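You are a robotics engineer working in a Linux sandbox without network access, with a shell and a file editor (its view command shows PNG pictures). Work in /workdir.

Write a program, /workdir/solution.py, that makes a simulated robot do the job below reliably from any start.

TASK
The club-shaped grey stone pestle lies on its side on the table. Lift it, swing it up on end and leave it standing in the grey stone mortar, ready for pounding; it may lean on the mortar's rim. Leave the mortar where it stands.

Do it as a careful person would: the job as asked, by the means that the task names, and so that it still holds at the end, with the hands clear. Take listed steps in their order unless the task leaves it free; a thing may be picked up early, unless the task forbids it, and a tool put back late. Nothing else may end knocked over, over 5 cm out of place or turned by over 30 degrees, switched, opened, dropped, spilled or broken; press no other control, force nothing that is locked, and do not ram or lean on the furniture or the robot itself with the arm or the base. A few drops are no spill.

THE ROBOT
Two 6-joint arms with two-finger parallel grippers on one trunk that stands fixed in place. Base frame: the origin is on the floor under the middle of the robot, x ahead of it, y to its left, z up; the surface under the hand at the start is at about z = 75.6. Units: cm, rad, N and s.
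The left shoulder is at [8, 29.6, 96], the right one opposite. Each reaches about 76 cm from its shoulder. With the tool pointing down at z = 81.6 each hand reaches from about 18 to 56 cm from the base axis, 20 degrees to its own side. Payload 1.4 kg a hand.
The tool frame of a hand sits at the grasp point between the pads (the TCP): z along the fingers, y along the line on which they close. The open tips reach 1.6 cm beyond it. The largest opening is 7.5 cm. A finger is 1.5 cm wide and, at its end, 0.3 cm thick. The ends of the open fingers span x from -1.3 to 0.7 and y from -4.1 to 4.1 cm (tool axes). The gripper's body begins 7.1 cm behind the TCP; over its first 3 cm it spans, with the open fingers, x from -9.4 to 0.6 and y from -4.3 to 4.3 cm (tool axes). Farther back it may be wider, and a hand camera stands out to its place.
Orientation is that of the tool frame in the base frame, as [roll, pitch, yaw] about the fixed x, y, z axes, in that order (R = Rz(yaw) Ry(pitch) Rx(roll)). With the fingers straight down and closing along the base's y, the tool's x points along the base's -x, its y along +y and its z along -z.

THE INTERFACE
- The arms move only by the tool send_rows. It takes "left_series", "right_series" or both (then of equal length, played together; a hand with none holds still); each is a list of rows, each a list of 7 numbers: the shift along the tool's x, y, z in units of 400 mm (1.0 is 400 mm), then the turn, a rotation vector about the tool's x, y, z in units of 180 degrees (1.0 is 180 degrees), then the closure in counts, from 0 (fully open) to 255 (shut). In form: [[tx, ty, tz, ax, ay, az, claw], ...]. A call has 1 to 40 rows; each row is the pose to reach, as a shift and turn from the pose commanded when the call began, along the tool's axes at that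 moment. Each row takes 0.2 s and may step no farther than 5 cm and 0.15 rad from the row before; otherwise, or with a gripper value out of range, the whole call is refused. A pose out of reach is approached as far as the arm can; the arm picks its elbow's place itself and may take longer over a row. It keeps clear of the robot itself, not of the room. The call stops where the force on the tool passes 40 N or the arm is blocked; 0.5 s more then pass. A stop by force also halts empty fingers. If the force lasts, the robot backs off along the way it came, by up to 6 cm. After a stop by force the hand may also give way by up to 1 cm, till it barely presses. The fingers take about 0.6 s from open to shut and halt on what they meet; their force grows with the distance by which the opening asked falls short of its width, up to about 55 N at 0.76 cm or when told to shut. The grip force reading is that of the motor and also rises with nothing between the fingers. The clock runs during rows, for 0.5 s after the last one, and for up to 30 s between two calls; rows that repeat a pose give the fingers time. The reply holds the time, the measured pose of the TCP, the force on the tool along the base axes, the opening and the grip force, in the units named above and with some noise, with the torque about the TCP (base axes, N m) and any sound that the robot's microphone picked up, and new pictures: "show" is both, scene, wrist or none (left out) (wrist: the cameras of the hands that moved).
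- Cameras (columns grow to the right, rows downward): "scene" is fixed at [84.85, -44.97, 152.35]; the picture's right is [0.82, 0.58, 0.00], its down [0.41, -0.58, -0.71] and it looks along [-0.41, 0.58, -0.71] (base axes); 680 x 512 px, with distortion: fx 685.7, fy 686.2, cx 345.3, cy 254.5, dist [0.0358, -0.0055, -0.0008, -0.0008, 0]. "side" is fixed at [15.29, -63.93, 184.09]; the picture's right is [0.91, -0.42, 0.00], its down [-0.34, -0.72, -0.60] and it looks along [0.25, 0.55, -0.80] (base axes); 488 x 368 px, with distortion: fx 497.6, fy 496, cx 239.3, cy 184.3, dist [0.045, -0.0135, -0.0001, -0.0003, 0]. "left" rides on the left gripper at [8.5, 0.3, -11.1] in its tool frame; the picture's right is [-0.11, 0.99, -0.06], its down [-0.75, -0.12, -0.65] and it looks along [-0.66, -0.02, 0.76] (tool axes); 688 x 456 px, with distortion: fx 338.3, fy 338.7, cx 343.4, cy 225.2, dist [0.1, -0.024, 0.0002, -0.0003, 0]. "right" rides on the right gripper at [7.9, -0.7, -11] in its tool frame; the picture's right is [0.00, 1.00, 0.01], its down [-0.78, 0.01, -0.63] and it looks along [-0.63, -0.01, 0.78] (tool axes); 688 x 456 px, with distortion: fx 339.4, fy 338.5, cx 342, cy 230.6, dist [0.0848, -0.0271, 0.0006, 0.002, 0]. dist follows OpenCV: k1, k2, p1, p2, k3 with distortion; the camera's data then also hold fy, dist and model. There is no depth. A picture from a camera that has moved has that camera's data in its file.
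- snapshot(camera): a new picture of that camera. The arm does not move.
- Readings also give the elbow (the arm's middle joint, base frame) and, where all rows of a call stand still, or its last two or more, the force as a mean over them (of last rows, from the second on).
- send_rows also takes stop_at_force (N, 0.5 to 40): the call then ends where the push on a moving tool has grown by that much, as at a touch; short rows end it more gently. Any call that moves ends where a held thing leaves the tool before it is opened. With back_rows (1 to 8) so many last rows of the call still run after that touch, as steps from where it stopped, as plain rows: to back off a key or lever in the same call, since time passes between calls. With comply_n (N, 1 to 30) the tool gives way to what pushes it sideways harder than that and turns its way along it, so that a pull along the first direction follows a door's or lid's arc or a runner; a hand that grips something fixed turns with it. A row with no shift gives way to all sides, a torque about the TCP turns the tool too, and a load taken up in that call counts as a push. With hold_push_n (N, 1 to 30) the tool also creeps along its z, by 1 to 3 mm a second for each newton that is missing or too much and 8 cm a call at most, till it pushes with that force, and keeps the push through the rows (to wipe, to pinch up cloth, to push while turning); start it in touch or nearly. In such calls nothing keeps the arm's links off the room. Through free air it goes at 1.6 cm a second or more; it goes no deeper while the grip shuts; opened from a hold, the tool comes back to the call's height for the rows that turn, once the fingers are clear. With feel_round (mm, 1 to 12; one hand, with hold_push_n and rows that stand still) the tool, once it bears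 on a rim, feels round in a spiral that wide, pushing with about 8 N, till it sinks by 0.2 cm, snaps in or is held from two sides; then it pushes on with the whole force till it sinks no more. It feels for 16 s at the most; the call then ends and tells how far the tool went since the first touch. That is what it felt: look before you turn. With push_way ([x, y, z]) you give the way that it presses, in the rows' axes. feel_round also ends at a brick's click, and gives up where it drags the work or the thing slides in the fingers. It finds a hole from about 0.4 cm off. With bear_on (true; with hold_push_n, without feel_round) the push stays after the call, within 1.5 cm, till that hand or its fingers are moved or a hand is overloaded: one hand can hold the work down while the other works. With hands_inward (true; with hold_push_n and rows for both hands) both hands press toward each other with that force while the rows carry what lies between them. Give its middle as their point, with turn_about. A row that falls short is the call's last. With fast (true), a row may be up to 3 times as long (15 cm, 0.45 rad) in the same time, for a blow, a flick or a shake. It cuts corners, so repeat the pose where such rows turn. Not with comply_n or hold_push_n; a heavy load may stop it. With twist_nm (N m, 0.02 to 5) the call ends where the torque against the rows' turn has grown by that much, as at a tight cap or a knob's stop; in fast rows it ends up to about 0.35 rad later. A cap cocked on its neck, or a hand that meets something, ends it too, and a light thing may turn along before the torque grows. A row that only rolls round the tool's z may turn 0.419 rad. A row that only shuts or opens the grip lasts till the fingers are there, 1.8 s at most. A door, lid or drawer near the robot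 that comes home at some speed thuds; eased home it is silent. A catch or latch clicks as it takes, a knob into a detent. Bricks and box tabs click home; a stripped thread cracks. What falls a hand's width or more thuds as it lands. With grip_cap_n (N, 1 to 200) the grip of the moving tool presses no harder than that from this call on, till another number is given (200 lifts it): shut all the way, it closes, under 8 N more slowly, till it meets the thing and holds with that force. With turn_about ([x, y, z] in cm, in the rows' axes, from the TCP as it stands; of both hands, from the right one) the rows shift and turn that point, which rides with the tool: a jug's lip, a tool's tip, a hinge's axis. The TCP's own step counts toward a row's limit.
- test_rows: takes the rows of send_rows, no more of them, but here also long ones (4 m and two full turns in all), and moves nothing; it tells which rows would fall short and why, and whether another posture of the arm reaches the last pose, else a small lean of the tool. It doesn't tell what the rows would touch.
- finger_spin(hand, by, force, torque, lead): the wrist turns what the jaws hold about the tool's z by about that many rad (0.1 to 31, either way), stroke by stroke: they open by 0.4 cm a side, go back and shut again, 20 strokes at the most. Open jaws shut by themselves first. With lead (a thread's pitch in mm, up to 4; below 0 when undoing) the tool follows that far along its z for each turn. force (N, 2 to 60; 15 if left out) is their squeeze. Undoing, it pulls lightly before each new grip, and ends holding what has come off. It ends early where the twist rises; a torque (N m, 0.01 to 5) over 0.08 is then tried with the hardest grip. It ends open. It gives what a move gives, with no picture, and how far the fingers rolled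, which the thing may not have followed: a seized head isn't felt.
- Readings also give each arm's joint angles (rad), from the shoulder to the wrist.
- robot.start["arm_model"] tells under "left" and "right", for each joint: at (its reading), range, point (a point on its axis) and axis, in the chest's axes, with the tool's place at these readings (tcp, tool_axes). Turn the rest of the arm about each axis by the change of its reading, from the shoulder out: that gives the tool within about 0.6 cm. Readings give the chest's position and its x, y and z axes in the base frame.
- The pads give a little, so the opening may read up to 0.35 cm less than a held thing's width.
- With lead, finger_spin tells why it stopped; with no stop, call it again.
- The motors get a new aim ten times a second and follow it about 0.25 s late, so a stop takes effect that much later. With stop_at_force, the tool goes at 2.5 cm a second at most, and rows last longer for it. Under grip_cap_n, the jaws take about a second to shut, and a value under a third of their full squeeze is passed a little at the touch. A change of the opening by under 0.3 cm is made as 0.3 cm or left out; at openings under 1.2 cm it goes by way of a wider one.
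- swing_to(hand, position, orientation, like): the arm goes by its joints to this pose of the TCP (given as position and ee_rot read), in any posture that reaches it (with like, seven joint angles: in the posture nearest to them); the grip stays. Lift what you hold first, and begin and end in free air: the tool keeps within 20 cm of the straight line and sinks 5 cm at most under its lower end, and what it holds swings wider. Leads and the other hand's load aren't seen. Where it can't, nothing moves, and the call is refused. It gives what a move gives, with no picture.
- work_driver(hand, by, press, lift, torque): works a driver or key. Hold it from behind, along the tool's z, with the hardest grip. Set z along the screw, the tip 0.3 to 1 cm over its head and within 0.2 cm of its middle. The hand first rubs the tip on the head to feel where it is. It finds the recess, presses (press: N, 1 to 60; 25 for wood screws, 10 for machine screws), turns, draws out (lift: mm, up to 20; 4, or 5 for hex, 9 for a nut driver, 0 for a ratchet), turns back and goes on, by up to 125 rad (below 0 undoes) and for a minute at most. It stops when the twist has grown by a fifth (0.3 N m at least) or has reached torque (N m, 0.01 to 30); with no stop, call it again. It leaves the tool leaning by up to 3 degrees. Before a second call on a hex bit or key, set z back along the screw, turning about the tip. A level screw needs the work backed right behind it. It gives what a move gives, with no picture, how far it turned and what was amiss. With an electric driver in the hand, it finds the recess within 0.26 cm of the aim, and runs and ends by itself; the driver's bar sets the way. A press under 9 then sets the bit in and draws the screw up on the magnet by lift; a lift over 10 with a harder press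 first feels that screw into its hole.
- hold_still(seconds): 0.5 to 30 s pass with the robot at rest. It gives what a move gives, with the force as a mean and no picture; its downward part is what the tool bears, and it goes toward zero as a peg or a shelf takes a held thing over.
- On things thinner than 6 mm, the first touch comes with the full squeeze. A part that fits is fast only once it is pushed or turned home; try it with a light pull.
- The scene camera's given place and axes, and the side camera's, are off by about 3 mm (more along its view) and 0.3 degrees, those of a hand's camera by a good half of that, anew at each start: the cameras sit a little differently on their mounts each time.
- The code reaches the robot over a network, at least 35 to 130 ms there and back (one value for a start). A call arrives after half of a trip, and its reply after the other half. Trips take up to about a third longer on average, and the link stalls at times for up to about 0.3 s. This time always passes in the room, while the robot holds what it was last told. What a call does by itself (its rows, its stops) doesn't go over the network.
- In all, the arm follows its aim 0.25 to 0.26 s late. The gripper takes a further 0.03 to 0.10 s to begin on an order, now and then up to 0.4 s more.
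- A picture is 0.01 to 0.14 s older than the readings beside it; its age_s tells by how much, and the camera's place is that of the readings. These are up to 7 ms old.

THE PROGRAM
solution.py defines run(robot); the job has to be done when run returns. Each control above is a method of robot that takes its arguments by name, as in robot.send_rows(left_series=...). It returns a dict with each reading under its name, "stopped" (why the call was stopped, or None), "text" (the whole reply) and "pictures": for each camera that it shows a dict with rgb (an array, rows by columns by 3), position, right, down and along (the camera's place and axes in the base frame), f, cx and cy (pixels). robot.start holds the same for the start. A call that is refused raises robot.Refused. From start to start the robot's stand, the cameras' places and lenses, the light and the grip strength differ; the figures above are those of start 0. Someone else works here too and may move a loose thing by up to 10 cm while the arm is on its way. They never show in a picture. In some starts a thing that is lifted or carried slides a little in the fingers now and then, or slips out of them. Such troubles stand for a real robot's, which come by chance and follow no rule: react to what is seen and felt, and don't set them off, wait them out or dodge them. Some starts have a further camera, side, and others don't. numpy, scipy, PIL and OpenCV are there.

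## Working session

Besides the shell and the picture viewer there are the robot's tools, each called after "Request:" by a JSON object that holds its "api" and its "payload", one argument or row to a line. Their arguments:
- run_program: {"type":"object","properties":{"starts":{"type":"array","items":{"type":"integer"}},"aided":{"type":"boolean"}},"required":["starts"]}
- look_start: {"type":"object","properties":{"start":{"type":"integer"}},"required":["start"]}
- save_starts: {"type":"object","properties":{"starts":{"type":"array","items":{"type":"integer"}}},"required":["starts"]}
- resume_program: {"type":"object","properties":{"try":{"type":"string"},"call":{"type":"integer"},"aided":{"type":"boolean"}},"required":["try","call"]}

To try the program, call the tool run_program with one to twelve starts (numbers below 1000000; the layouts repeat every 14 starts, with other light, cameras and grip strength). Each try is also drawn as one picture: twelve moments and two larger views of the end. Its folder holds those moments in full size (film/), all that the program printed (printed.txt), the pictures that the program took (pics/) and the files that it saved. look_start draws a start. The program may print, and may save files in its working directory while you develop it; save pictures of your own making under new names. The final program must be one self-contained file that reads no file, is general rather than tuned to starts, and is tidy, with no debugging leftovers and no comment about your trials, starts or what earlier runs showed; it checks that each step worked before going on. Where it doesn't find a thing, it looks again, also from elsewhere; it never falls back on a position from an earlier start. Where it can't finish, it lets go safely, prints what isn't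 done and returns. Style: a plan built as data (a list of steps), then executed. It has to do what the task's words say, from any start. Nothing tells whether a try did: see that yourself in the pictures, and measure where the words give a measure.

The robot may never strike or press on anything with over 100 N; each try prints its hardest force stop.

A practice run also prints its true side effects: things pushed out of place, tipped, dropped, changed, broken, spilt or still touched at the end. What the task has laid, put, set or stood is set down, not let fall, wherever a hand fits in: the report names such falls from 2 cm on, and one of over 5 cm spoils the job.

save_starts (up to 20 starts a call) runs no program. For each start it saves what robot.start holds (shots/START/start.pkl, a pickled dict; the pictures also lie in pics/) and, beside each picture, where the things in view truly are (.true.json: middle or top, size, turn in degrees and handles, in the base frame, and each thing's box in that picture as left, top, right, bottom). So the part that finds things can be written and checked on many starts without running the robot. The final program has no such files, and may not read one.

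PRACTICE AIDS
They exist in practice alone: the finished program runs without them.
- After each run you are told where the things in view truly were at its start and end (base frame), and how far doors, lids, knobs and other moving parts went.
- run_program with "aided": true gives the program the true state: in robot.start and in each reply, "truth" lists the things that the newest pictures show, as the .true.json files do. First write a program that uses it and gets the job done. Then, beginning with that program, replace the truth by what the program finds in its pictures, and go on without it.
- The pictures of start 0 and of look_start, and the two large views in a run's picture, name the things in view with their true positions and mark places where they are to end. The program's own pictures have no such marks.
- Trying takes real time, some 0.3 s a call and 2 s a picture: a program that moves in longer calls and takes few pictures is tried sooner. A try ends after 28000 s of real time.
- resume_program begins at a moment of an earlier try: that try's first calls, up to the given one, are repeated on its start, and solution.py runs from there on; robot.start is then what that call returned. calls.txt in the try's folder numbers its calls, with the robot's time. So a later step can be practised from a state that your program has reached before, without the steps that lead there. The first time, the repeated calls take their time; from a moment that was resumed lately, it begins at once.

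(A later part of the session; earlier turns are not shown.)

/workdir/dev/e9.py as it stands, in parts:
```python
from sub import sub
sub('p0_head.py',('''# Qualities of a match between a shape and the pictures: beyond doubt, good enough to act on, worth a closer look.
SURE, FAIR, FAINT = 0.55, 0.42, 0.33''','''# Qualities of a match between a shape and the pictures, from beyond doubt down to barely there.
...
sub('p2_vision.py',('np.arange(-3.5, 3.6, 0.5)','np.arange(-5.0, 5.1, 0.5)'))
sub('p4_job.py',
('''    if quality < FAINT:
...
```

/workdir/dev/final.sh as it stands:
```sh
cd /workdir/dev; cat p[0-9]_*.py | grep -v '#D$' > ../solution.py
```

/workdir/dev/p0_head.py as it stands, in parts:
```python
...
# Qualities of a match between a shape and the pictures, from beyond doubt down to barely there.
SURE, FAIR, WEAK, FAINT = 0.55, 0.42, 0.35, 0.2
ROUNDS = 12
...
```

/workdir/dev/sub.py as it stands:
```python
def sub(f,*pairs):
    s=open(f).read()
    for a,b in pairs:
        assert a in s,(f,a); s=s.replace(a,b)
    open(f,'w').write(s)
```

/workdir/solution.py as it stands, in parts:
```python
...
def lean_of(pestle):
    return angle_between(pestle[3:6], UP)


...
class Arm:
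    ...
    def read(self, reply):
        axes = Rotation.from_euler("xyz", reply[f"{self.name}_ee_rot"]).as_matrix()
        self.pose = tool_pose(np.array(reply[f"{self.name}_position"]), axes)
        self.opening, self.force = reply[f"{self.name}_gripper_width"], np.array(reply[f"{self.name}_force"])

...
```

```bash
cd /workdir; sed -n 840,1260p solution.py
```

```text
    options = []
    for arm in world.arms:
        for square in (0.0, np.pi):
            along, slant = grid(np.arange(-6.2, 6.0, 0.5), np.radians(np.arange(-45, 46, 3)))
            grips = grip_at(along, square + slant, size)
            grasps, strain = choose_grasp(world, arm, grips, pestle)
            grip_cost = (cost_of(strain) + 2 * abs(along - BALANCE) + 4 * abs(slant)
                         + 2 * shortfall(world.bare_table.room(grasps[:, :3, 3]), 8.0))
            grip = grips[np.argmin(grip_cost)]
            lay_cost = grip_cost.min() + place_cost + cost_of(grasp_strain(world, arm, tool_for(grip, places)))
            for second in world.arms:
                cost = lay_cost + go_on[second] + 5 * (second is not arm)
                options += [(cost[i] + cost_of(handle_strain(world, second, places[i])), arm, grip, places[i], second)
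                            for i in np.argsort(cost)[:10]]
    return cheapest(options)


def choose_end_grip(world):
    """The arm and the grip with which a pestle that has slumped in the mortar can be stood up again.
    The farther the fingers are from the handle's round end, the less it can pivot in them."""
    options = []
    for arm in world.arms:
        facing = world.toward_mortar(arm)
        for along, slant in zip(*grid(HANDLE + np.arange(0, 3.3, 0.4), HANDLE_SLANT - np.radians(np.arange(0, 41, 2)))):
            grip = grip_at(along, slant, world.pestle[6])
            grasp, seated = tool_for(grip, world.pestle, facing), standing_tool(world.mortar, facing, grip, SEAT_GAP)
            camera_height = transformed(grasp, arm.camera)[0, 2] - world.table
            strain = grasp_strain(world, arm, np.array([grasp, seated])).max()
            cost = cost_of(strain) + 5 * shortfall(camera_height, 5.5) + 10 * along - 20 * slant
            options.append((cost, arm, grip))
    return cheapest(options)


def travel(world, arm, goal, tolerance=0.8, pace=1.0):
    """Go to goal by the simplest way that stays within reach and clear of the mortar and the table."""
    def raised(pose):
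        return arm.kinematics.within_reach(shifted(pose, shortfall(pose[2, 3], world.table + 15.0) * UP))

    def margin(way):
        poses = np.concatenate([blend(a, b, np.linspace(0, 1, 20)) for a, b in zip([arm.pose] + way, way)])
        room = np.full(len(poses), np.inf)
        if world.mortar is not None:
            room = arm.clearance(poses, world.mortar, arm.opening)
            if world.holder is arm:
                room = np.minimum(room, pestle_room(world.mortar, carried(poses, world.grip)))
        return min(arm.kinematics.spare(poses).min(), room.min() - min(2.0, room[0], room[-1]) + 0.3, 0.0)

    middle = (arm.pose[:3, 3] + goal[:3, 3]) / 2
    out = across(middle - arm.kinematics.base, UP)
    easy = hand_down(middle - unit(out) * shortfall(40.0, length(out)), np.arctan2(out[1], out[0]))
    ways = [[goal], [easy, goal], [raised(arm.pose), goal], [raised(goal), goal],
            [raised(arm.pose), raised(goal), goal], [raised(arm.pose), raised(easy), raised(goal), goal]]
    for pose in max(ways, key=margin):
        arm.settle(pose, tolerance if pose is goal else 1.5, pace)


# ---------------------------------------------------------------- steps: looking

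def rise(world, arm, height):
    """Raise the hand straight up, unless it is about that high over the table already."""
    missing = world.table + height - arm.pose[2, 3]
    if missing > 2.0:
        arm.settle(arm.kinematics.within_reach(shifted(arm.pose, missing * UP)), 1.8, 0.5)


def park(world, arm):
    """Draw the hand back beside the trunk, where it hides nothing."""
    home = hand_down(arm.kinematics.base * [1, 1.05, 1] + [16.0, 0.0, -1.0], 0.0)
    if length(arm.pose[:3, 3] - home[:3, 3]) > 3.0:
        rise(world, arm, 13.0)
        travel(world, arm, home, 2.0)


def lookout_views(world, arm):
    """The table as a hand's camera sees it from high up at its own side."""
    side = np.sign(arm.kinematics.base[1])
    travel(world, arm, hand_down(np.array([34.0, 24.0 * side, world.table + 32.0]), -0.65 * side, 0.45), 2.0)
    view = world.view(arm.name)
    park(world, arm)
    return [view]


def pestle_sightings(world, views):
    """Where the pestle may be, in the mortar or on the table: pairs of quality and pose."""
    sightings = [(quality * 0.7 ** sum(length(pose[:2] - place) < 3.0 for place in world.false_leads), pose)
                 for quality, pose in find_lying_pestles(views, world.mortar)]
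    if world.was_over_mortar:
        pose, quality = find_standing_pestle(views, world.mortar)
        sightings.append((quality, pose))
    return sightings


def survey(world):
    """Find both things with the fixed cameras and, while in doubt, with each hand's camera as well."""
    world.mortar = world.pestle = None
    sightings, all_views = [(0.0, None)], []
    for arm in [None] + world.arms:
        views = lookout_views(world, arm) if arm else world.fixed_views()
        mortar = find_mortar(views, world.table, world.table_doubt)
        if world.mortar is None:
            world.mortar = mortar
        elif mortar is not None:
            views[0].eye += world.mortar[:3] - mortar[:3]
        all_views.append(views)
        if world.mortar is not None:
            sightings += [(quality * (0.75 if arm else 1.0), pose) for quality, pose in pestle_sightings(world, views)]
        quality, pestle = max(sightings, key=lambda sighting: sighting[0])
        if quality > SURE:
            break
    if quality < FAINT:
        raise StepFailed(f"the {'mortar' if world.mortar is None else 'pestle'} isn't in sight")
    world.pestle = pestle
    world.bare_table = BareTable(all_views[0], world.mortar, pestle)


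def sight_mortar(world):
    """New views from the fixed cameras. The mortar is followed if it has been moved, unless the arm hides it."""
    views = world.fixed_views()
    match = Match(mortar_outline, views)
    mortar = find_mortar(views, world.mortar[2], 0.1)
    if mortar is not None and (length(mortar[:2] - world.mortar[:2]) < 2.0 or match.quality(mortar) > SURE):
        world.mortar = mortar
    elif match.share_seen(world.mortar) > 0.6:
        raise StepFailed("the mortar is no longer where it stood")
    return views


def sight_grasp(world, arm, grip):
    """The grasp on the pestle as the hand's own camera sees it now."""
    expected = world.pestle
    pestle, quality = find_pestle_near(world.close_view(arm), expected, world.mortar)
    if quality < WEAK:
        world.false_leads.append(expected[:2])
        raise StepFailed("the pestle doesn't lie where it was seen")
    world.pestle = lying_pestle(*pestle[:2], np.arctan2(pestle[4], pestle[3]), world.mortar[2], expected[6])
    grasp, strain = choose_grasp(world, arm, grip, world.pestle)
    if dot(pestle[3:6], expected[3:6]) < 0 or strain > 1.05:
        raise Misjudged("the planned grip doesn't suit the way the pestle lies")
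    return grasp


def check_hold(world, arm):
    """See that the pestle is still in the fingers, and how it sits there now."""
    if arm.opening < EMPTY_OPENING:
        raise StepFailed("the pestle has left the fingers")
    if in_mortar(world.mortar, world.pestle):  # the mortar hides it from the hand's camera
        return
    grip, quality = find_held_pestle(world.close_view(arm), arm.pose, world.grip)
    if quality > FAIR:
        world.grip = grip


def check_standing(world):
    world.robot.hold_still(seconds=2.0)
    views = sight_mortar(world)
    world.pestle, quality = find_standing_pestle(views, world.mortar)
    if quality < FAINT or not stands(world):
        raise StepFailed("the pestle doesn't stand in the mortar")


def stands(world):
    return world.pestle is not None and in_mortar(world.mortar, world.pestle) and lean_of(world.pestle) < MOST_LEAN


# ---------------------------------------------------------------- steps: on the table

def reach(world, arm, grip):
    rise(world, arm, 8.0)
    travel(world, arm, look_pose(arm, world.pestle, choose_grasp(world, arm, grip, world.pestle)[0]))
    sight_mortar(world)
    arm.settle(shifted(sight_grasp(world, arm, grip), HOVER_HEIGHT * UP), 0.5, 0.6)


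def straddle(world, arm, grip):
    """Sink the open fingers astride the pestle until they feel the table."""
    arm.set_fingers(GRASP_OPENING)
    for _ in range(4):
        grasp = sight_grasp(world, arm, grip)
        offset = length(grasp[:2, 3] - arm.pose[:2, 3])
        if offset > 0.8:
            arm.settle(shifted(grasp, HOVER_HEIGHT * UP), 0.5)
        if offset < 1.8:
            break
    else:
        raise StepFailed("the hand doesn't come to rest over the pestle")
    arm.move(shifted(grasp, 1.4 * UP), 0.4)
    arm.touch_down(grasp, 2.5, 1.4)
    felt = transformed(arm.pose, np.concatenate(hand_hulls(arm.opening)))[:, 2].min()
    world.pestle[2] += felt - world.mortar[2]
    world.mortar[2] = felt


def shut_fingers(world, arm):
    """Grip the pestle. A grip that fits also confirms the height of the table."""
    arm.set_fingers(0.0, 6)
    along, slant, depth = grip_measures(carried(np.linalg.inv(arm.pose), world.pestle))
    thickness = 2 * world.pestle[6] * np.interp(along, PESTLE_ALONG, PESTLE_RADIUS)
    if abs(arm.opening - thickness) > 0.7:
        raise StepFailed(f"the fingers shut to {arm.opening:.1f} cm where the pestle is {thickness:.1f} cm thick")
    world.table, world.table_doubt = world.mortar[2], 0.3
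    world.holder, world.grip, world.way_back = arm, grip_at(along, slant, world.pestle[6], depth), []


def lift(world, arm):
    arm.settle(arm.kinematics.within_reach(shifted(arm.pose, (CARRY_HEIGHT + 0.5) * UP), 1.5), 1.2, 0.5)
    check_hold(world, arm)


def carry(world, arm, place):
    travel(world, arm, shifted(tool_for(world.grip, place), CARRY_HEIGHT * UP), 0.8, 0.7)
    check_hold(world, arm)


def lay_down(world, arm, place):
    goal = tool_for(world.grip, place)
    arm.move(shifted(goal, 1.2 * UP), 0.4)
    arm.touch_down(goal, 3.0, 0.3)
    world.pestle = place


def let_go(world, arm, opening):
    """Slacken the grip, so that the pestle settles between the pads, and only then open the fingers."""
    world.holder = world.grip = None
    for slack in arm.opening + np.array([0.0, 0.35]):
        arm.set_fingers(slack)
    arm.set_fingers(opening, 8)
    if arm.opening < opening - 1.0:
        raise StepFailed("the fingers didn't open")


def retrace(world, arm):
    """Take the pestle back the way it came, to just over where it lay."""
    while len(world.way_back) > 1:
        travel(world, arm, world.way_back[-1], 1.5, 0.7)
        world.way_back.pop()
    check_hold(world, arm)


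# ---------------------------------------------------------------- steps: into the mortar

def swing_up(world, arm):
    swing, strain = choose_swing(world, arm, world.grip, arm.pose)
    if strain > 1:
        raise StepFailed("there is no room to swing the pestle up")
    for pose in swing:
        arm.settle(pose, 1.5, 0.8)
    check_hold(world, arm)


def entry_approach(world, arm):
    """The tool pose over the mortar, for where it stands and how the pestle sits in the fingers now."""
    sight_mortar(world)
    if standing_strain(world, arm, world.grip) > 1.2:
        raise StepFailed("the pestle can't be stood in the mortar with this grip")
    return arm.kinematics.within_reach(over_mortar(world, arm, world.grip))


def raise_over_rim(world, arm):
    goal = over_mortar(world, arm, world.grip)
    arm.settle(shifted(goal, across(arm.pose[:3, 3] - goal[:3, 3], UP)), 1.0, 0.7)
    check_hold(world, arm)


def bring_over(world, arm):
    world.was_over_mortar = True
    arm.settle(entry_approach(world, arm), 0.5, 0.7)
    check_hold(world, arm)
    arm.settle(entry_approach(world, arm), 0.5)


def lower_in(world, arm):
    arm.move(entry_tool(world, arm, world.grip, LEVEL_HAND_ERROR), 0.4)
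    arm.touch_down(entry_tool(world, arm, world.grip, 0.0), LEVEL_HAND_ERROR + 1.0, -1.2)


def sight_rim(world, arm):
    """The mortar as the hand's own camera sees it, which takes out the error in the hand's reading."""
    pestle = carried(arm.pose, world.grip) if world.holder else world.pestle
    mortar, quality = find_mortar_near(world.close_view(arm), world.mortar, pestle)
    return mortar if quality > FAIR else world.mortar


def seat(world, arm):
    """Bring the pestle near the rim, and make sure that it is the mortar's floor that bears it."""
    goal = standing_tool(sight_rim(world, arm), world.toward_mortar(arm), world.grip, SEAT_GAP)
    if abs(goal[2, 3] - arm.pose[2, 3]) > LEVEL_HAND_ERROR:
        raise StepFailed("the pestle's head isn't on the mortar's floor")
    arm.move(shifted(goal, (arm.pose[2, 3] - goal[2, 3]) * UP), 0.3)
    arm.touch_down(goal, LEVEL_HAND_ERROR, 0.2)


def lean_on_rim(world, arm):
    """Ease the pestle across the gap that is left until the rim pushes back, so that it has no way to fall."""
    way, start = -world.toward_mortar(arm), arm.pose[:3, 3]
    gap = rim_gap(sight_rim(world, arm), carried(arm.pose, world.grip))
    for _ in range(25):
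        arm.send([shifted(arm.aim, 0.15 * way)] * 4, [SHUT] * 4)
        past_gap, push = dot(arm.pose[:3, 3] - start, way) - gap, -dot(arm.force, way)
        if past_gap > 1.8 or push > (RIM_PUSH if past_gap > -0.5 else 2 * RIM_PUSH):
            return
    raise StepFailed("the pestle doesn't come to the rim")


def reach_into_mortar(world, arm, grip):
    """Bring the open fingers around the end of the slumped pestle, the way they point."""
    facing, slumped = world.toward_mortar(arm), world.pestle
    grasp = tool_for(grip, slumped, facing)
    arm.set_fingers(GRASP_OPENING)
    travel(world, arm, shifted(grasp, -10.0 * grasp[:3, 2] + 3.0 * UP))
    for distance in (6.0, 2.5):
        arm.settle(shifted(grasp, -distance * grasp[:3, 2]), 0.4, 0.5)
        world.pestle = leaning_pestle(sight_rim(world, arm), slumped[3:6], lean_of(slumped), 0.2, slumped[6])
        grasp = tool_for(grip, world.pestle, facing)
    arm.settle(grasp, 0.3, 0.4)


def back_off(world, arm):
    """Draw the open fingers back from around the handle, the way they point."""
    arm.settle(shifted(arm.pose, -9.0 * unit(across(arm.pose[:3, 2], UP)) + 3.0 * UP), 2.0, 0.5)


# ---------------------------------------------------------------- plans

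Step = namedtuple("Step", "name action arguments")


def park_steps(arms):
    return [Step(f"draw the {arm.name} hand back", park, (arm,)) for arm in arms]


def pick_up_steps(world, arm, grip):
    approach = [Step("reach over the pestle", reach, (arm, grip)), Step("straddle the pestle", straddle, (arm, grip))]
    if in_mortar(world.mortar, world.pestle):
        approach = [Step("reach for the slumped pestle", reach_into_mortar, (arm, grip))]
    return [*park_steps(other for other in world.arms if other is not arm),
            *approach,
            Step("grip the pestle", shut_fingers, (arm,)),
            Step("lift the pestle", lift, (arm,))]


def lay_down_steps(arm, place):
    return [Step("lay the pestle down", lay_down, (arm, place)),
            Step("let go", let_go, (arm, GRASP_OPENING))]


def swing_steps(arm):
    return [Step("swing the pestle up on end", swing_up, (arm,)),
            Step("raise it above the rim", raise_over_rim, (arm,)),
            Step("bring it over the mortar", bring_over, (arm,))]


def stand_steps(arm):
    return [Step("lower it to the mortar's floor", lower_in, (arm,)),
            Step("seat it near the rim", seat, (arm,)),
            Step("lean it on the rim", lean_on_rim, (arm,)),
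            Step("let go", let_go, (arm, FULL_OPENING)),
            Step("back off", back_off, (arm,)),
            *park_steps([arm]),
            Step("see that the pestle stands", check_standing, ())]


def job_plan(world):
    """Steps that take the pestle from where it is to standing in the mortar."""
    if in_mortar(world.mortar, world.pestle):
        arm, grip = choose_end_grip(world)
        return pick_up_steps(world, arm, grip) + stand_steps(arm)
    plan = []
    arm = min(world.arms, key=lambda arm: handle_strain(world, arm, world.pestle))
    if handle_strain(world, arm, world.pestle) > 0.6:
        fetcher, grip, place, arm = choose_fetch(world)
        plan += pick_up_steps(world, fetcher, grip)
        plan += [Step("carry the pestle nearer", carry, (fetcher, place))] + lay_down_steps(fetcher, place)
    handle = grip_at(HANDLE, HANDLE_SLANT, world.pestle[6])
    return plan + pick_up_steps(world, arm, handle) + swing_steps(arm) + stand_steps(arm)


def clearing_plan(world):
    """Steps that leave both hands empty and out of the way. A held pestle is set down where it was taken from."""
    holder = world.holder
    if holder is None or holder.opening < EMPTY_OPENING:
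        shut = [arm for arm in world.arms if arm.closure > SHUT / 3]
        plan = [Step("open the fingers", let_go, (arm, GRASP_OPENING)) for arm in shut]
    elif in_mortar(world.mortar, world.pestle):
        plan = [Step("lower it to the mortar's floor", lower_in, (holder,)),
                Step("let go", let_go, (holder, FULL_OPENING))]
    else:
        plan = [Step("take the pestle back", retrace, (holder,))] + lay_down_steps(holder, world.pestle)
    return plan + park_steps(world.arms)


def execute(world, plan):
    for step in plan:
        print(step.name)
        step.action(world, *step.arguments)
        if world.holder:
            world.way_back.append(world.holder.pose)


def run(robot):
    world, failure = World(robot), None
    for _ in range(ROUNDS):
        try:
            if not isinstance(failure, Misjudged):
                execute(world, clearing_plan(world) + [Step("find the mortar and the pestle", survey, ())])
            if not stands(world):
                execute(world, job_plan(world))
            print(f"Done: the pestle stands in the mortar and leans by {np.degrees(lean_of(world.pestle)):.0f} degrees.")
            return
        except (StepFailed, robot.Refused) as error:
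            failure = error
            print(f"That didn't work: {failure}")
    print(f"Not done: the pestle isn't seen standing in the mortar ({failure}).")
    try:
        execute(world, clearing_plan(world))
    except (StepFailed, robot.Refused) as error:
        print(f"Not done either: the hands aren't clear ({error}).")
```

```bash
cd /workdir/dev; export OMP_NUM_THREADS=1 OPENBLAS_NUM_THREADS=1
cat > e10.py <<'EOF'
from sub import sub
sub("p4_job.py", ('''            print(f"Done: the pestle stands in the mortar and leans by {np.degrees(lean_of(world.pestle)):.0f} degrees.")''',
 '''            print(f"Done: the pestle stands in the mortar, leaning {np.degrees(lean_of(world.pestle)):.0f} degrees.")'''))
sub("p0_head.py", ("0.55, 0.42, 0.35, 0.2", "0.55, 0.42, 0.37, 0.2"))
EOF
python e10.py; sh final.sh; cd ..; awk 'length>120{print FILENAME": "FNR}' solution.py
python - <<'EOF'
import ast,re,collections
src=open('/workdir/solution.py').read()
t=ast.parse(src)
names=[]
for n in ast.walk(t):
    if isinstance(n,(ast.FunctionDef,ast.ClassDef)): names.append(n.name)
for n in t.body:
    if isinstance(n,ast.Assign):
        for x in ast.walk(n.targets[0]):
            if isinstance(x,ast.Name): names.append(x.id)
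for n in names:
    if len(re.findall(r'\b'+n+r'\b',src))<2: print('unused',n)
# unused args / locals
for f in ast.walk(t):
    if isinstance(f,ast.FunctionDef):
        loads={x.id for x in ast.walk(f) if isinstance(x,ast.Name) and isinstance(x.ctx,ast.Load)}
        stores={x.id for x in ast.walk(f) if isinstance(x,ast.Name) and isinstance(x.ctx,ast.Store)}|{a.arg for a in f.args.args}
        u=stores-loads-{'_','self'}
        if u: print(f.name,u)
import builtins
glob=set(names)|set(dir(builtins))|{'re','namedtuple','cv2','np','Rotation'}
allst={x.id for x in ast.walk(t) if isinstance(x,ast.Name) and isinstance(x.ctx,ast.Store)}|{a.arg for a in ast.walk(t) if isinstance(a,ast.arg)}|{'error'}
print({x.id for x in ast.walk(t) if isinstance(x,ast.Name)}-glob-allst)
EOF
```

```text
unused run
back_off {'world'}
set()
```

Request:
{"api": "run_program", "payload": {
  "starts": [100,101,102,103,104,105,106,107,108,109,110,111],
  "aided": false
}}

```text
start 100: the program ran to its end; ended at 335 s after 194 calls; force stops 0; side effects: none; picture: runs/021_start100/film.png
truly, at the start (base frame, cm): pestle middle [65.1, 12.3, 78.6], turned -85.0 degrees; stone mortar middle [67.6, -4.3, 81.3], turned -67.0 degrees; spring roll middle [69.1, -21.9, 78.7], turned -129.0 degrees; spring roll middle [70.7, -25.3, 78.7], turned -122.0 degrees; dinner plate middle [72.6, -25.2, 78.0], turned -124.0 degrees; spring roll middle [74.1, -25.7, 78.7], turned -125.0 degrees; spring roll middle [76.1, -28.4, 78.7], turned -118.0 degrees; garlic clove middle [77.2, -11.9, 77.4], turned -54.0 degrees
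truly, at the end (base frame, cm): pestle middle [64.1, -2.2, 86.7], turned 175.0 degrees; stone mortar middle [67.6, -4.3, 81.3], turned -67.0 degrees
draw the left hand back
draw the right hand back
find the mortar and the pestle
draw the right hand back
reach over the pestle
straddle the pestle
grip the pestle
lift the pestle
carry the pestle nearer
That didn't work: stopped in row 9 (left hand): the held thing left the tool; the commanded pose is now the measured one
open the fingers
draw the left hand back
draw the right hand back
find the mortar and the pestle
draw the right hand back
reach over the pestle
straddle the pestle
grip the pestle
lift the pestle
carry the pestle nearer
That didn't work: stopped in row 7 (left hand): the held thing left the tool; the commanded pose is now the measured one
open the fingers
draw the left hand back
draw the right hand back
find the mortar and the pestle
draw the right hand back
reach over the pestle
straddle the pestle
grip the pestle
lift the pestle
carry the pestle nearer
lay the pestle down
let go
draw the right hand back
reach over the pestle
straddle the pestle
grip the pestle
lift the pestle
That didn't work: stopped in row 6 (left hand): the held thing left the tool; the commanded pose is now the measured one
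open the fingers
draw the left hand back
draw the right hand back
find the mortar and the pestle
draw the right hand back
reach over the pestle
straddle the pestle
grip the pestle
lift the pestle
swing the pestle up on end
raise it above the rim
bring it over the mortar
lower it to the mortar's floor
seat it near the rim
lean it on the rim
let go
back off
draw the left hand back
see that the pestle stands
Done: the pestle stands in the mortar, leaning 20 degrees.

start 101: the program ran to its end; ended at 205 s after 123 calls; force stops 0; side effects: none; picture: runs/021_start101/film.png
truly, at the start (base frame, cm): pestle middle [61.2, -0.6, 77.3], turned -94.0 degrees; stone mortar middle [60.3, -17.2, 80.0], turned -76.0 degrees
truly, at the end (base frame, cm): pestle middle [56.2, -18.0, 85.3], turned -77.0 degrees; stone mortar middle [60.2, -17.2, 80.0], turned -76.0 degrees; spring roll middle [60.2, -36.6, 77.3], turned -108.0 degrees
draw the left hand back
draw the right hand back
find the mortar and the pestle
draw the left hand back
reach over the pestle
straddle the pestle
grip the pestle
lift the pestle
carry the pestle nearer
lay the pestle down
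let go
draw the left hand back
reach over the pestle
straddle the pestle
grip the pestle
lift the pestle
swing the pestle up on end
raise it above the rim
bring it over the mortar
lower it to the mortar's floor
seat it near the rim
lean it on the rim
let go
back off
draw the right hand back
see that the pestle stands
Done: the pestle stands in the mortar, leaning 20 degrees.

start 102: the program ran to its end; ended at 196 s after 127 calls; force stops 0; side effects: none; picture: runs/021_start102/film.png
truly, at the start (base frame, cm): pestle middle [60.3, 6.7, 78.0], turned -87.0 degrees; stone mortar middle [60.7, -8.7, 80.7], turned -90.0 degrees; spring roll middle [68.3, -35.4, 78.0], turned -51.0 degrees; spring roll middle [71.9, -34.5, 78.0], turned -44.0 degrees; dinner plate middle [72.2, -32.7, 77.3], turned -46.0 degrees; spring roll middle [73.0, -31.3, 78.0], turned -47.0 degrees; garlic clove middle [71.9, -17.8, 76.7], turned -56.0 degrees; spring roll middle [76.1, -29.9, 78.0], turned -40.0 degrees; mango chunk middle [78.6, 15.3, 78.2], turned 161.0 degrees; small speckled bowl middle [80.1, 14.8, 78.9], turned -79.0 degrees
truly, at the end (base frame, cm): pestle middle [57.2, -6.5, 86.1], turned -120.0 degrees; stone mortar middle [60.6, -8.7, 80.7], turned -90.0 degrees
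draw the left hand back
draw the right hand back
find the mortar and the pestle
draw the right hand back
reach over the pestle
straddle the pestle
grip the pestle
lift the pestle
carry the pestle nearer
lay the pestle down
let go
draw the right hand back
reach over the pestle
straddle the pestle
grip the pestle
lift the pestle
swing the pestle up on end
raise it above the rim
bring it over the mortar
lower it to the mortar's floor
seat it near the rim
lean it on the rim
let go
back off
draw the left hand back
see that the pestle stands
Done: the pestle stands in the mortar, leaning 20 degrees.

start 103: the program ran to its end; ended at 233 s after 141 calls; force stops 0; side effects: none; picture: runs/021_start103/film.png
truly, at the start (base frame, cm): pestle middle [63.0, 1.7, 77.3], turned -96.0 degrees; stone mortar middle [61.6, -12.8, 80.0], turned -94.0 degrees
truly, at the end (base frame, cm): pestle middle [58.5, -10.1, 85.4], turned -136.0 degrees; stone mortar middle [61.6, -12.8, 80.0], turned -94.0 degrees; spring roll middle [58.2, -36.7, 77.3], turned -155.0 degrees; spring roll middle [58.2, -40.4, 77.3], turned -148.0 degrees; dinner plate middle [59.9, -41.2, 76.6], turned -150.0 degrees; spring roll middle [61.0, -42.3, 77.3], turned -151.0 degrees
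draw the left hand back
draw the right hand back
find the mortar and the pestle
draw the right hand back
reach over the pestle
straddle the pestle
grip the pestle
lift the pestle
carry the pestle nearer
lay the pestle down
let go
draw the right hand back
reach over the pestle
straddle the pestle
grip the pestle
lift the pestle
That didn't work: stopped in row 5 (left hand): the held thing left the tool; the commanded pose is now the measured one
open the fingers
draw the left hand back
draw the right hand back
find the mortar and the pestle
draw the right hand back
reach over the pestle
straddle the pestle
grip the pestle
lift the pestle
swing the pestle up on end
raise it above the rim
bring it over the mortar
lower it to the mortar's floor
seat it near the rim
lean it on the rim
let go
back off
draw the left hand back
see that the pestle stands
Done: the pestle stands in the mortar, leaning 20 degrees.

start 104: the program ran to its end; ended at 196 s after 125 calls; force stops 0; side effects: none; picture: runs/021_start104/film.png
truly, at the start (base frame, cm): pestle middle [62.4, 17.7, 77.3], turned -85.0 degrees; stone mortar middle [62.8, 1.3, 80.0], turned -82.0 degrees; spring roll middle [74.9, -26.8, 77.3], turned -37.0 degrees; spring roll middle [78.2, -25.1, 77.3], turned -30.0 degrees; dinner plate middle [78.1, -23.2, 76.6], turned -32.0 degrees; spring roll wrapper middle [73.1, -51.7, 77.3], its own corners [[63.4, -44.6, 77.3], [66.0, -61.4, 77.3], [82.8, -58.8, 77.3], [80.2, -42.0, 77.3]], 100% lying open; spring roll middle [78.6, -21.7, 77.3], turned -33.0 degrees; rolling board middle [73.1, -51.7, 76.5], turned -85.0 degrees; garlic clove middle [74.7, -6.5, 76.0], turned -54.0 degrees; spring roll middle [81.2, -19.6, 77.3], turned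 -26.0 degrees
truly, at the end (base frame, cm): pestle middle [59.2, 3.4, 85.2], turned -116.0 degrees; stone mortar middle [62.8, 1.3, 80.0], turned -82.0 degrees
draw the left hand back
draw the right hand back
find the mortar and the pestle
draw the right hand back
reach over the pestle
straddle the pestle
grip the pestle
lift the pestle
carry the pestle nearer
lay the pestle down
let go
draw the right hand back
reach over the pestle
straddle the pestle
grip the pestle
lift the pestle
swing the pestle up on end
raise it above the rim
bring it over the mortar
lower it to the mortar's floor
seat it near the rim
lean it on the rim
let go
back off
draw the left hand back
see that the pestle stands
Done: the pestle stands in the mortar, leaning 24 degrees.

start 105: the program ran to its end; ended at 209 s after 130 calls; force stops 0; side effects: none; picture: runs/021_start105/film.png
truly, at the start (base frame, cm): pestle middle [62.6, 10.4, 76.8], turned -85.0 degrees; stone mortar middle [64.9, -5.6, 79.5], turned -78.0 degrees
truly, at the end (base frame, cm): pestle middle [61.2, -3.4, 84.8], turned -124.0 degrees; stone mortar middle [64.8, -5.5, 79.5], turned -78.0 degrees
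draw the left hand back
draw the right hand back
find the mortar and the pestle
draw the right hand back
reach over the pestle
straddle the pestle
grip the pestle
lift the pestle
carry the pestle nearer
lay the pestle down
let go
draw the right hand back
reach over the pestle
straddle the pestle
grip the pestle
lift the pestle
swing the pestle up on end
raise it above the rim
bring it over the mortar
lower it to the mortar's floor
seat it near the rim
lean it on the rim
let go
back off
draw the left hand back
see that the pestle stands
Done: the pestle stands in the mortar, leaning 21 degrees.

start 106: the program ran to its end; ended at 181 s after 117 calls; force stops 0; side effects: none; picture: runs/021_start106/film.png
truly, at the start (base frame, cm): pestle middle [63.2, 17.1, 78.5], turned -83.0 degrees; stone mortar middle [65.9, 0.1, 81.2], turned -85.0 degrees; spring roll middle [79.6, -20.0, 78.5], turned -137.0 degrees; spring roll middle [78.9, -16.3, 78.5], turned -144.0 degrees; spring roll wrapper middle [76.3, -51.8, 78.5], its own corners [[66.4, -45.1, 78.5], [69.6, -61.8, 78.5], [86.3, -58.6, 78.5], [83.1, -41.9, 78.5]], 100% lying open; rolling board middle [76.3, -51.8, 77.6], turned -83.0 degrees; dinner plate middle [81.4, -20.3, 77.8], turned -139.0 degrees; garlic clove middle [76.3, -6.6, 77.2], turned -52.0 degrees
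truly, at the end (base frame, cm): pestle middle [62.4, 2.3, 86.5], turned -129.0 degrees; stone mortar middle [65.9, 0.1, 81.2], turned -85.0 degrees
draw the left hand back
draw the right hand back
find the mortar and the pestle
draw the right hand back
reach over the pestle
straddle the pestle
grip the pestle
lift the pestle
carry the pestle nearer
lay the pestle down
let go
draw the right hand back
reach over the pestle
straddle the pestle
grip the pestle
lift the pestle
swing the pestle up on end
raise it above the rim
bring it over the mortar
lower it to the mortar's floor
seat it near the rim
lean it on the rim
let go
back off
draw the left hand back
see that the pestle stands
Done: the pestle stands in the mortar, leaning 24 degrees.

start 107: the program ran to its end; ended at 179 s after 114 calls; force stops 0; side effects: none; picture: runs/021_start107/film.png
truly, at the start (base frame, cm): pestle middle [63.8, 13.3, 77.9], turned -86.0 degrees; stone mortar middle [65.6, -2.2, 80.7], turned -90.0 degrees; spring roll middle [66.3, -23.6, 78.0], turned -136.0 degrees; spring roll middle [67.4, -27.1, 78.0], turned -129.0 degrees; dinner plate middle [69.3, -27.3, 77.3], turned -131.0 degrees; spring roll middle [70.7, -28.0, 78.0], turned -132.0 degrees; spring roll middle [72.3, -30.9, 78.0], turned -125.0 degrees; garlic clove middle [75.5, -11.0, 76.7], turned -55.0 degrees; spring roll wrapper middle [73.0, -56.2, 78.0], its own corners [[63.5, -48.9, 78.0], [65.7, -65.8, 78.0], [82.6, -63.5, 78.0], [80.3, -46.6, 78.0]], 100% lying open; rolling board middle [73.0, -56.2, 77.1], turned -86.0 degrees
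truly, at the end (base frame, cm): pestle middle [62.1, 0.0, 86.0], turned -105.0 degrees; stone mortar middle [65.6, -2.2, 80.7], turned -90.0 degrees
draw the left hand back
draw the right hand back
find the mortar and the pestle
draw the right hand back
reach over the pestle
straddle the pestle
grip the pestle
lift the pestle
carry the pestle nearer
lay the pestle down
let go
draw the right hand back
reach over the pestle
straddle the pestle
grip the pestle
lift the pestle
swing the pestle up on end
raise it above the rim
bring it over the mortar
lower it to the mortar's floor
seat it near the rim
lean it on the rim
let go
back off
draw the left hand back
see that the pestle stands
Done: the pestle stands in the mortar, leaning 21 degrees.

start 108: the program ran to its end; ended at 193 s after 118 calls; force stops 0; side effects: none; picture: runs/021_start108/film.png
truly, at the start (base frame, cm): pestle middle [58.4, 5.7, 78.5], turned -94.0 degrees; stone mortar middle [56.8, -9.4, 81.2], turned -95.0 degrees; spring roll middle [62.5, -39.5, 78.5], turned -66.0 degrees; spring roll middle [66.2, -39.6, 78.5], turned -59.0 degrees; dinner plate middle [67.0, -37.9, 77.8], turned -61.0 degrees; spring roll middle [68.1, -36.8, 78.5], turned -62.0 degrees; garlic clove middle [66.7, -20.0, 77.2], turned -63.0 degrees; spring roll middle [71.4, -36.2, 78.5], turned -55.0 degrees; spring roll wrapper middle [58.1, -64.4, 78.3], its own corners [[49.6, -55.9, 78.3], [49.5, -72.9, 78.3], [66.5, -72.9, 78.3], [66.6, -55.9, 78.3]], 100% lying open; rolling board middle [58.1, -64.4, 77.6], turned -94.0 degrees
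truly, at the end (base frame, cm): pestle middle [53.9, -6.4, 86.5], turned -129.0 degrees; stone mortar middle [56.8, -9.3, 81.2], turned -94.0 degrees; spring roll middle [62.5, -39.5, 78.5], turned -66.0 degrees
draw the left hand back
draw the right hand back
find the mortar and the pestle
draw the right hand back
reach over the pestle
straddle the pestle
grip the pestle
lift the pestle
carry the pestle nearer
lay the pestle down
let go
draw the right hand back
reach over the pestle
straddle the pestle
grip the pestle
lift the pestle
swing the pestle up on end
raise it above the rim
bring it over the mortar
lower it to the mortar's floor
seat it near the rim
lean it on the rim
let go
back off
draw the left hand back
see that the pestle stands
Done: the pestle stands in the mortar, leaning 22 degrees.

start 109: the program ran to its end; ended at 204 s after 132 calls; force stops 0; side effects: none; picture: runs/021_start109/film.png
truly, at the start (base frame, cm): pestle middle [64.3, 6.9, 78.0], turned -88.0 degrees; stone mortar middle [65.8, -8.0, 80.7], turned -75.0 degrees; spring roll middle [65.2, -32.3, 78.0], turned -63.0 degrees; spring roll middle [68.9, -32.2, 78.0], turned -56.0 degrees; dinner plate middle [69.6, -30.5, 77.3], turned -58.0 degrees; spring roll middle [70.7, -29.4, 78.0], turned -59.0 degrees; spring roll middle [74.0, -28.6, 78.0], turned -52.0 degrees; garlic clove middle [75.5, -17.7, 76.7], turned -57.0 degrees; mango chunk middle [81.1, 18.4, 78.2], turned 127.0 degrees
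truly, at the end (base frame, cm): pestle middle [62.5, -5.6, 86.1], turned -110.0 degrees; stone mortar middle [65.8, -8.0, 80.7], turned -75.0 degrees
draw the left hand back
draw the right hand back
find the mortar and the pestle
draw the right hand back
reach over the pestle
straddle the pestle
grip the pestle
lift the pestle
carry the pestle nearer
lay the pestle down
let go
draw the right hand back
reach over the pestle
straddle the pestle
grip the pestle
lift the pestle
swing the pestle up on end
raise it above the rim
bring it over the mortar
lower it to the mortar's floor
seat it near the rim
lean it on the rim
let go
back off
draw the left hand back
see that the pestle stands
Done: the pestle stands in the mortar, leaning 19 degrees.

start 110: the program ran to its end; ended at 206 s after 128 calls; force stops 0; side effects: none; picture: runs/021_start110/film.png
truly, at the start (base frame, cm): pestle middle [64.0, 13.9, 77.8], turned -88.0 degrees; stone mortar middle [66.0, -2.4, 80.6], turned -90.0 degrees; spring roll middle [65.2, -21.5, 77.9], turned -121.0 degrees; spring roll middle [67.3, -24.6, 77.9], turned -114.0 degrees; dinner plate middle [69.1, -24.3, 77.2], turned -116.0 degrees; spring roll middle [70.7, -24.6, 77.9], turned -117.0 degrees; spring roll middle [73.1, -27.0, 77.9], turned -110.0 degrees; spring roll wrapper middle [71.3, -55.9, 77.8], its own corners [[62.0, -48.3, 77.8], [63.7, -65.2, 77.8], [80.7, -63.4, 77.8], [78.9, -46.5, 77.8]], 100% lying open; garlic clove middle [75.0, -10.8, 76.6], turned -57.0 degrees; rolling board middle [71.3, -55.9, 77.0], turned -88.0 degrees
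truly, at the end (base frame, cm): pestle middle [62.3, -4.2, 85.9], turned -67.0 degrees; stone mortar middle [66.0, -2.4, 80.6], turned -90.0 degrees
draw the left hand back
draw the right hand back
find the mortar and the pestle
draw the right hand back
reach over the pestle
straddle the pestle
grip the pestle
lift the pestle
carry the pestle nearer
lay the pestle down
let go
draw the left hand back
reach over the pestle
straddle the pestle
grip the pestle
lift the pestle
swing the pestle up on end
raise it above the rim
bring it over the mortar
lower it to the mortar's floor
seat it near the rim
lean it on the rim
let go
back off
draw the right hand back
see that the pestle stands
Done: the pestle stands in the mortar, leaning 21 degrees.

start 111: the program ran to its end; ended at 200 s after 128 calls; force stops 0; side effects: none; picture: runs/021_start111/film.png
truly, at the start (base frame, cm): pestle middle [64.9, 14.0, 77.1], turned -87.0 degrees; stone mortar middle [67.2, -1.7, 79.8], turned -89.0 degrees; spring roll middle [65.8, -24.8, 77.1], turned -118.0 degrees; spring roll middle [68.0, -27.8, 77.1], turned -111.0 degrees; dinner plate middle [69.8, -27.4, 76.4], turned -113.0 degrees; spring roll middle [71.3, -27.6, 77.1], turned -114.0 degrees; spring roll middle [73.8, -29.9, 77.1], turned -107.0 degrees; garlic clove middle [76.1, -10.6, 75.8], turned -57.0 degrees; spring roll wrapper middle [72.7, -55.7, 77.1], its own corners [[63.3, -48.2, 77.1], [65.3, -65.1, 77.1], [82.2, -63.2, 77.1], [80.2, -46.3, 77.1]], 100% lying open; rolling board middle [72.7, -55.7, 76.2], turned -87.0 degrees
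truly, at the end (base frame, cm): pestle middle [63.6, 0.3, 85.0], turned -113.0 degrees; stone mortar middle [67.2, -1.7, 79.8], turned -89.0 degrees
draw the left hand back
draw the right hand back
find the mortar and the pestle
draw the right hand back
reach over the pestle
straddle the pestle
grip the pestle
lift the pestle
carry the pestle nearer
lay the pestle down
let go
draw the right hand back
reach over the pestle
straddle the pestle
grip the pestle
lift the pestle
swing the pestle up on end
raise it above the rim
bring it over the mortar
lower it to the mortar's floor
seat it near the rim
lean it on the rim
let go
back off
draw the left hand back
see that the pestle stands
Done: the pestle stands in the mortar, leaning 23 degrees.
```

```bash
cd /workdir/dev; export OMP_NUM_THREADS=1 OPENBLAS_NUM_THREADS=1; cat fin.py; python fin.py 021; ls; ls ../runs/021_start100 ../runs/021_start100/film
```

```text
# crops of the last fixed pictures of each try
from common import *; import sys,re
ims=[]
for d in sorted(sum([glob.glob(f'/workdir/runs/{r}*') for r in sys.argv[1:]],[]),key=lambda d:(d.split('/')[-1][:3],int(d.split('start')[-1]))):
    n=int(d.split('start')[-1]); m=truth_poses(load(n%14)[1])[0]; pair=[]
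    for c in ('scene','side'):
        fs=sorted(glob.glob(d+f'/pics/*_{c}.png'))
        if not fs: continue
        j=json.load(open(fs[-1][:-3]+'json')); cam={k:np.array(v) if isinstance(v,list) else v for k,v in j.items()}; cam['rgb']=cv2.imread(fs[-1])[...,::-1].copy()
        pair.append(bright(crop(cam,m[:3]+[0,0,8],13,200)[0]))
    im=sheet(pair+[np.zeros_like(pair[0])]*(2-len(pair)),1); cv2.putText(im,str(n),(4,16),0,0.55,(255,255,0),2); ims.append(im)
save('a.png',sheet(ims,6))
a.png
b.png
base0.py
c0.txt
c1.txt
common.py
e.py
e1.py
e10.py
e2.py
e3.py
e4.py
e5.py
e6.py
e7.py
e8.py
e9.py
exp1.py
exp2.py
fin.py
final.sh
harness.py
harness2.py
mk.sh
p0_head.py
p1_shapes.py
p2_vision.py
p3_arm.py
p4_job.py
quiet.py
show.py
sol.py
sub.py
sum.sh
t1.py
t10.py
t11.py
t2.py
t3.py
t4.py
t5.py
t6.py
t7.py
t8.py
t9.py
t_col.py
t_cov.py
t_edge.py
t_plan.py
t_shape.py
t_vis.py
wrap.py
../runs/021_start100:
calls.txt
film
film.png
pics
printed.txt
solution.py

../runs/021_start100/film:
00_0s.png
01_19s.png
02_45s.png
03_71s.png
04_89s.png
05_111s.png
06_145s.png
07_182s.png
08_219s.png
09_244s.png
10_292s.png
11_335s.png
```

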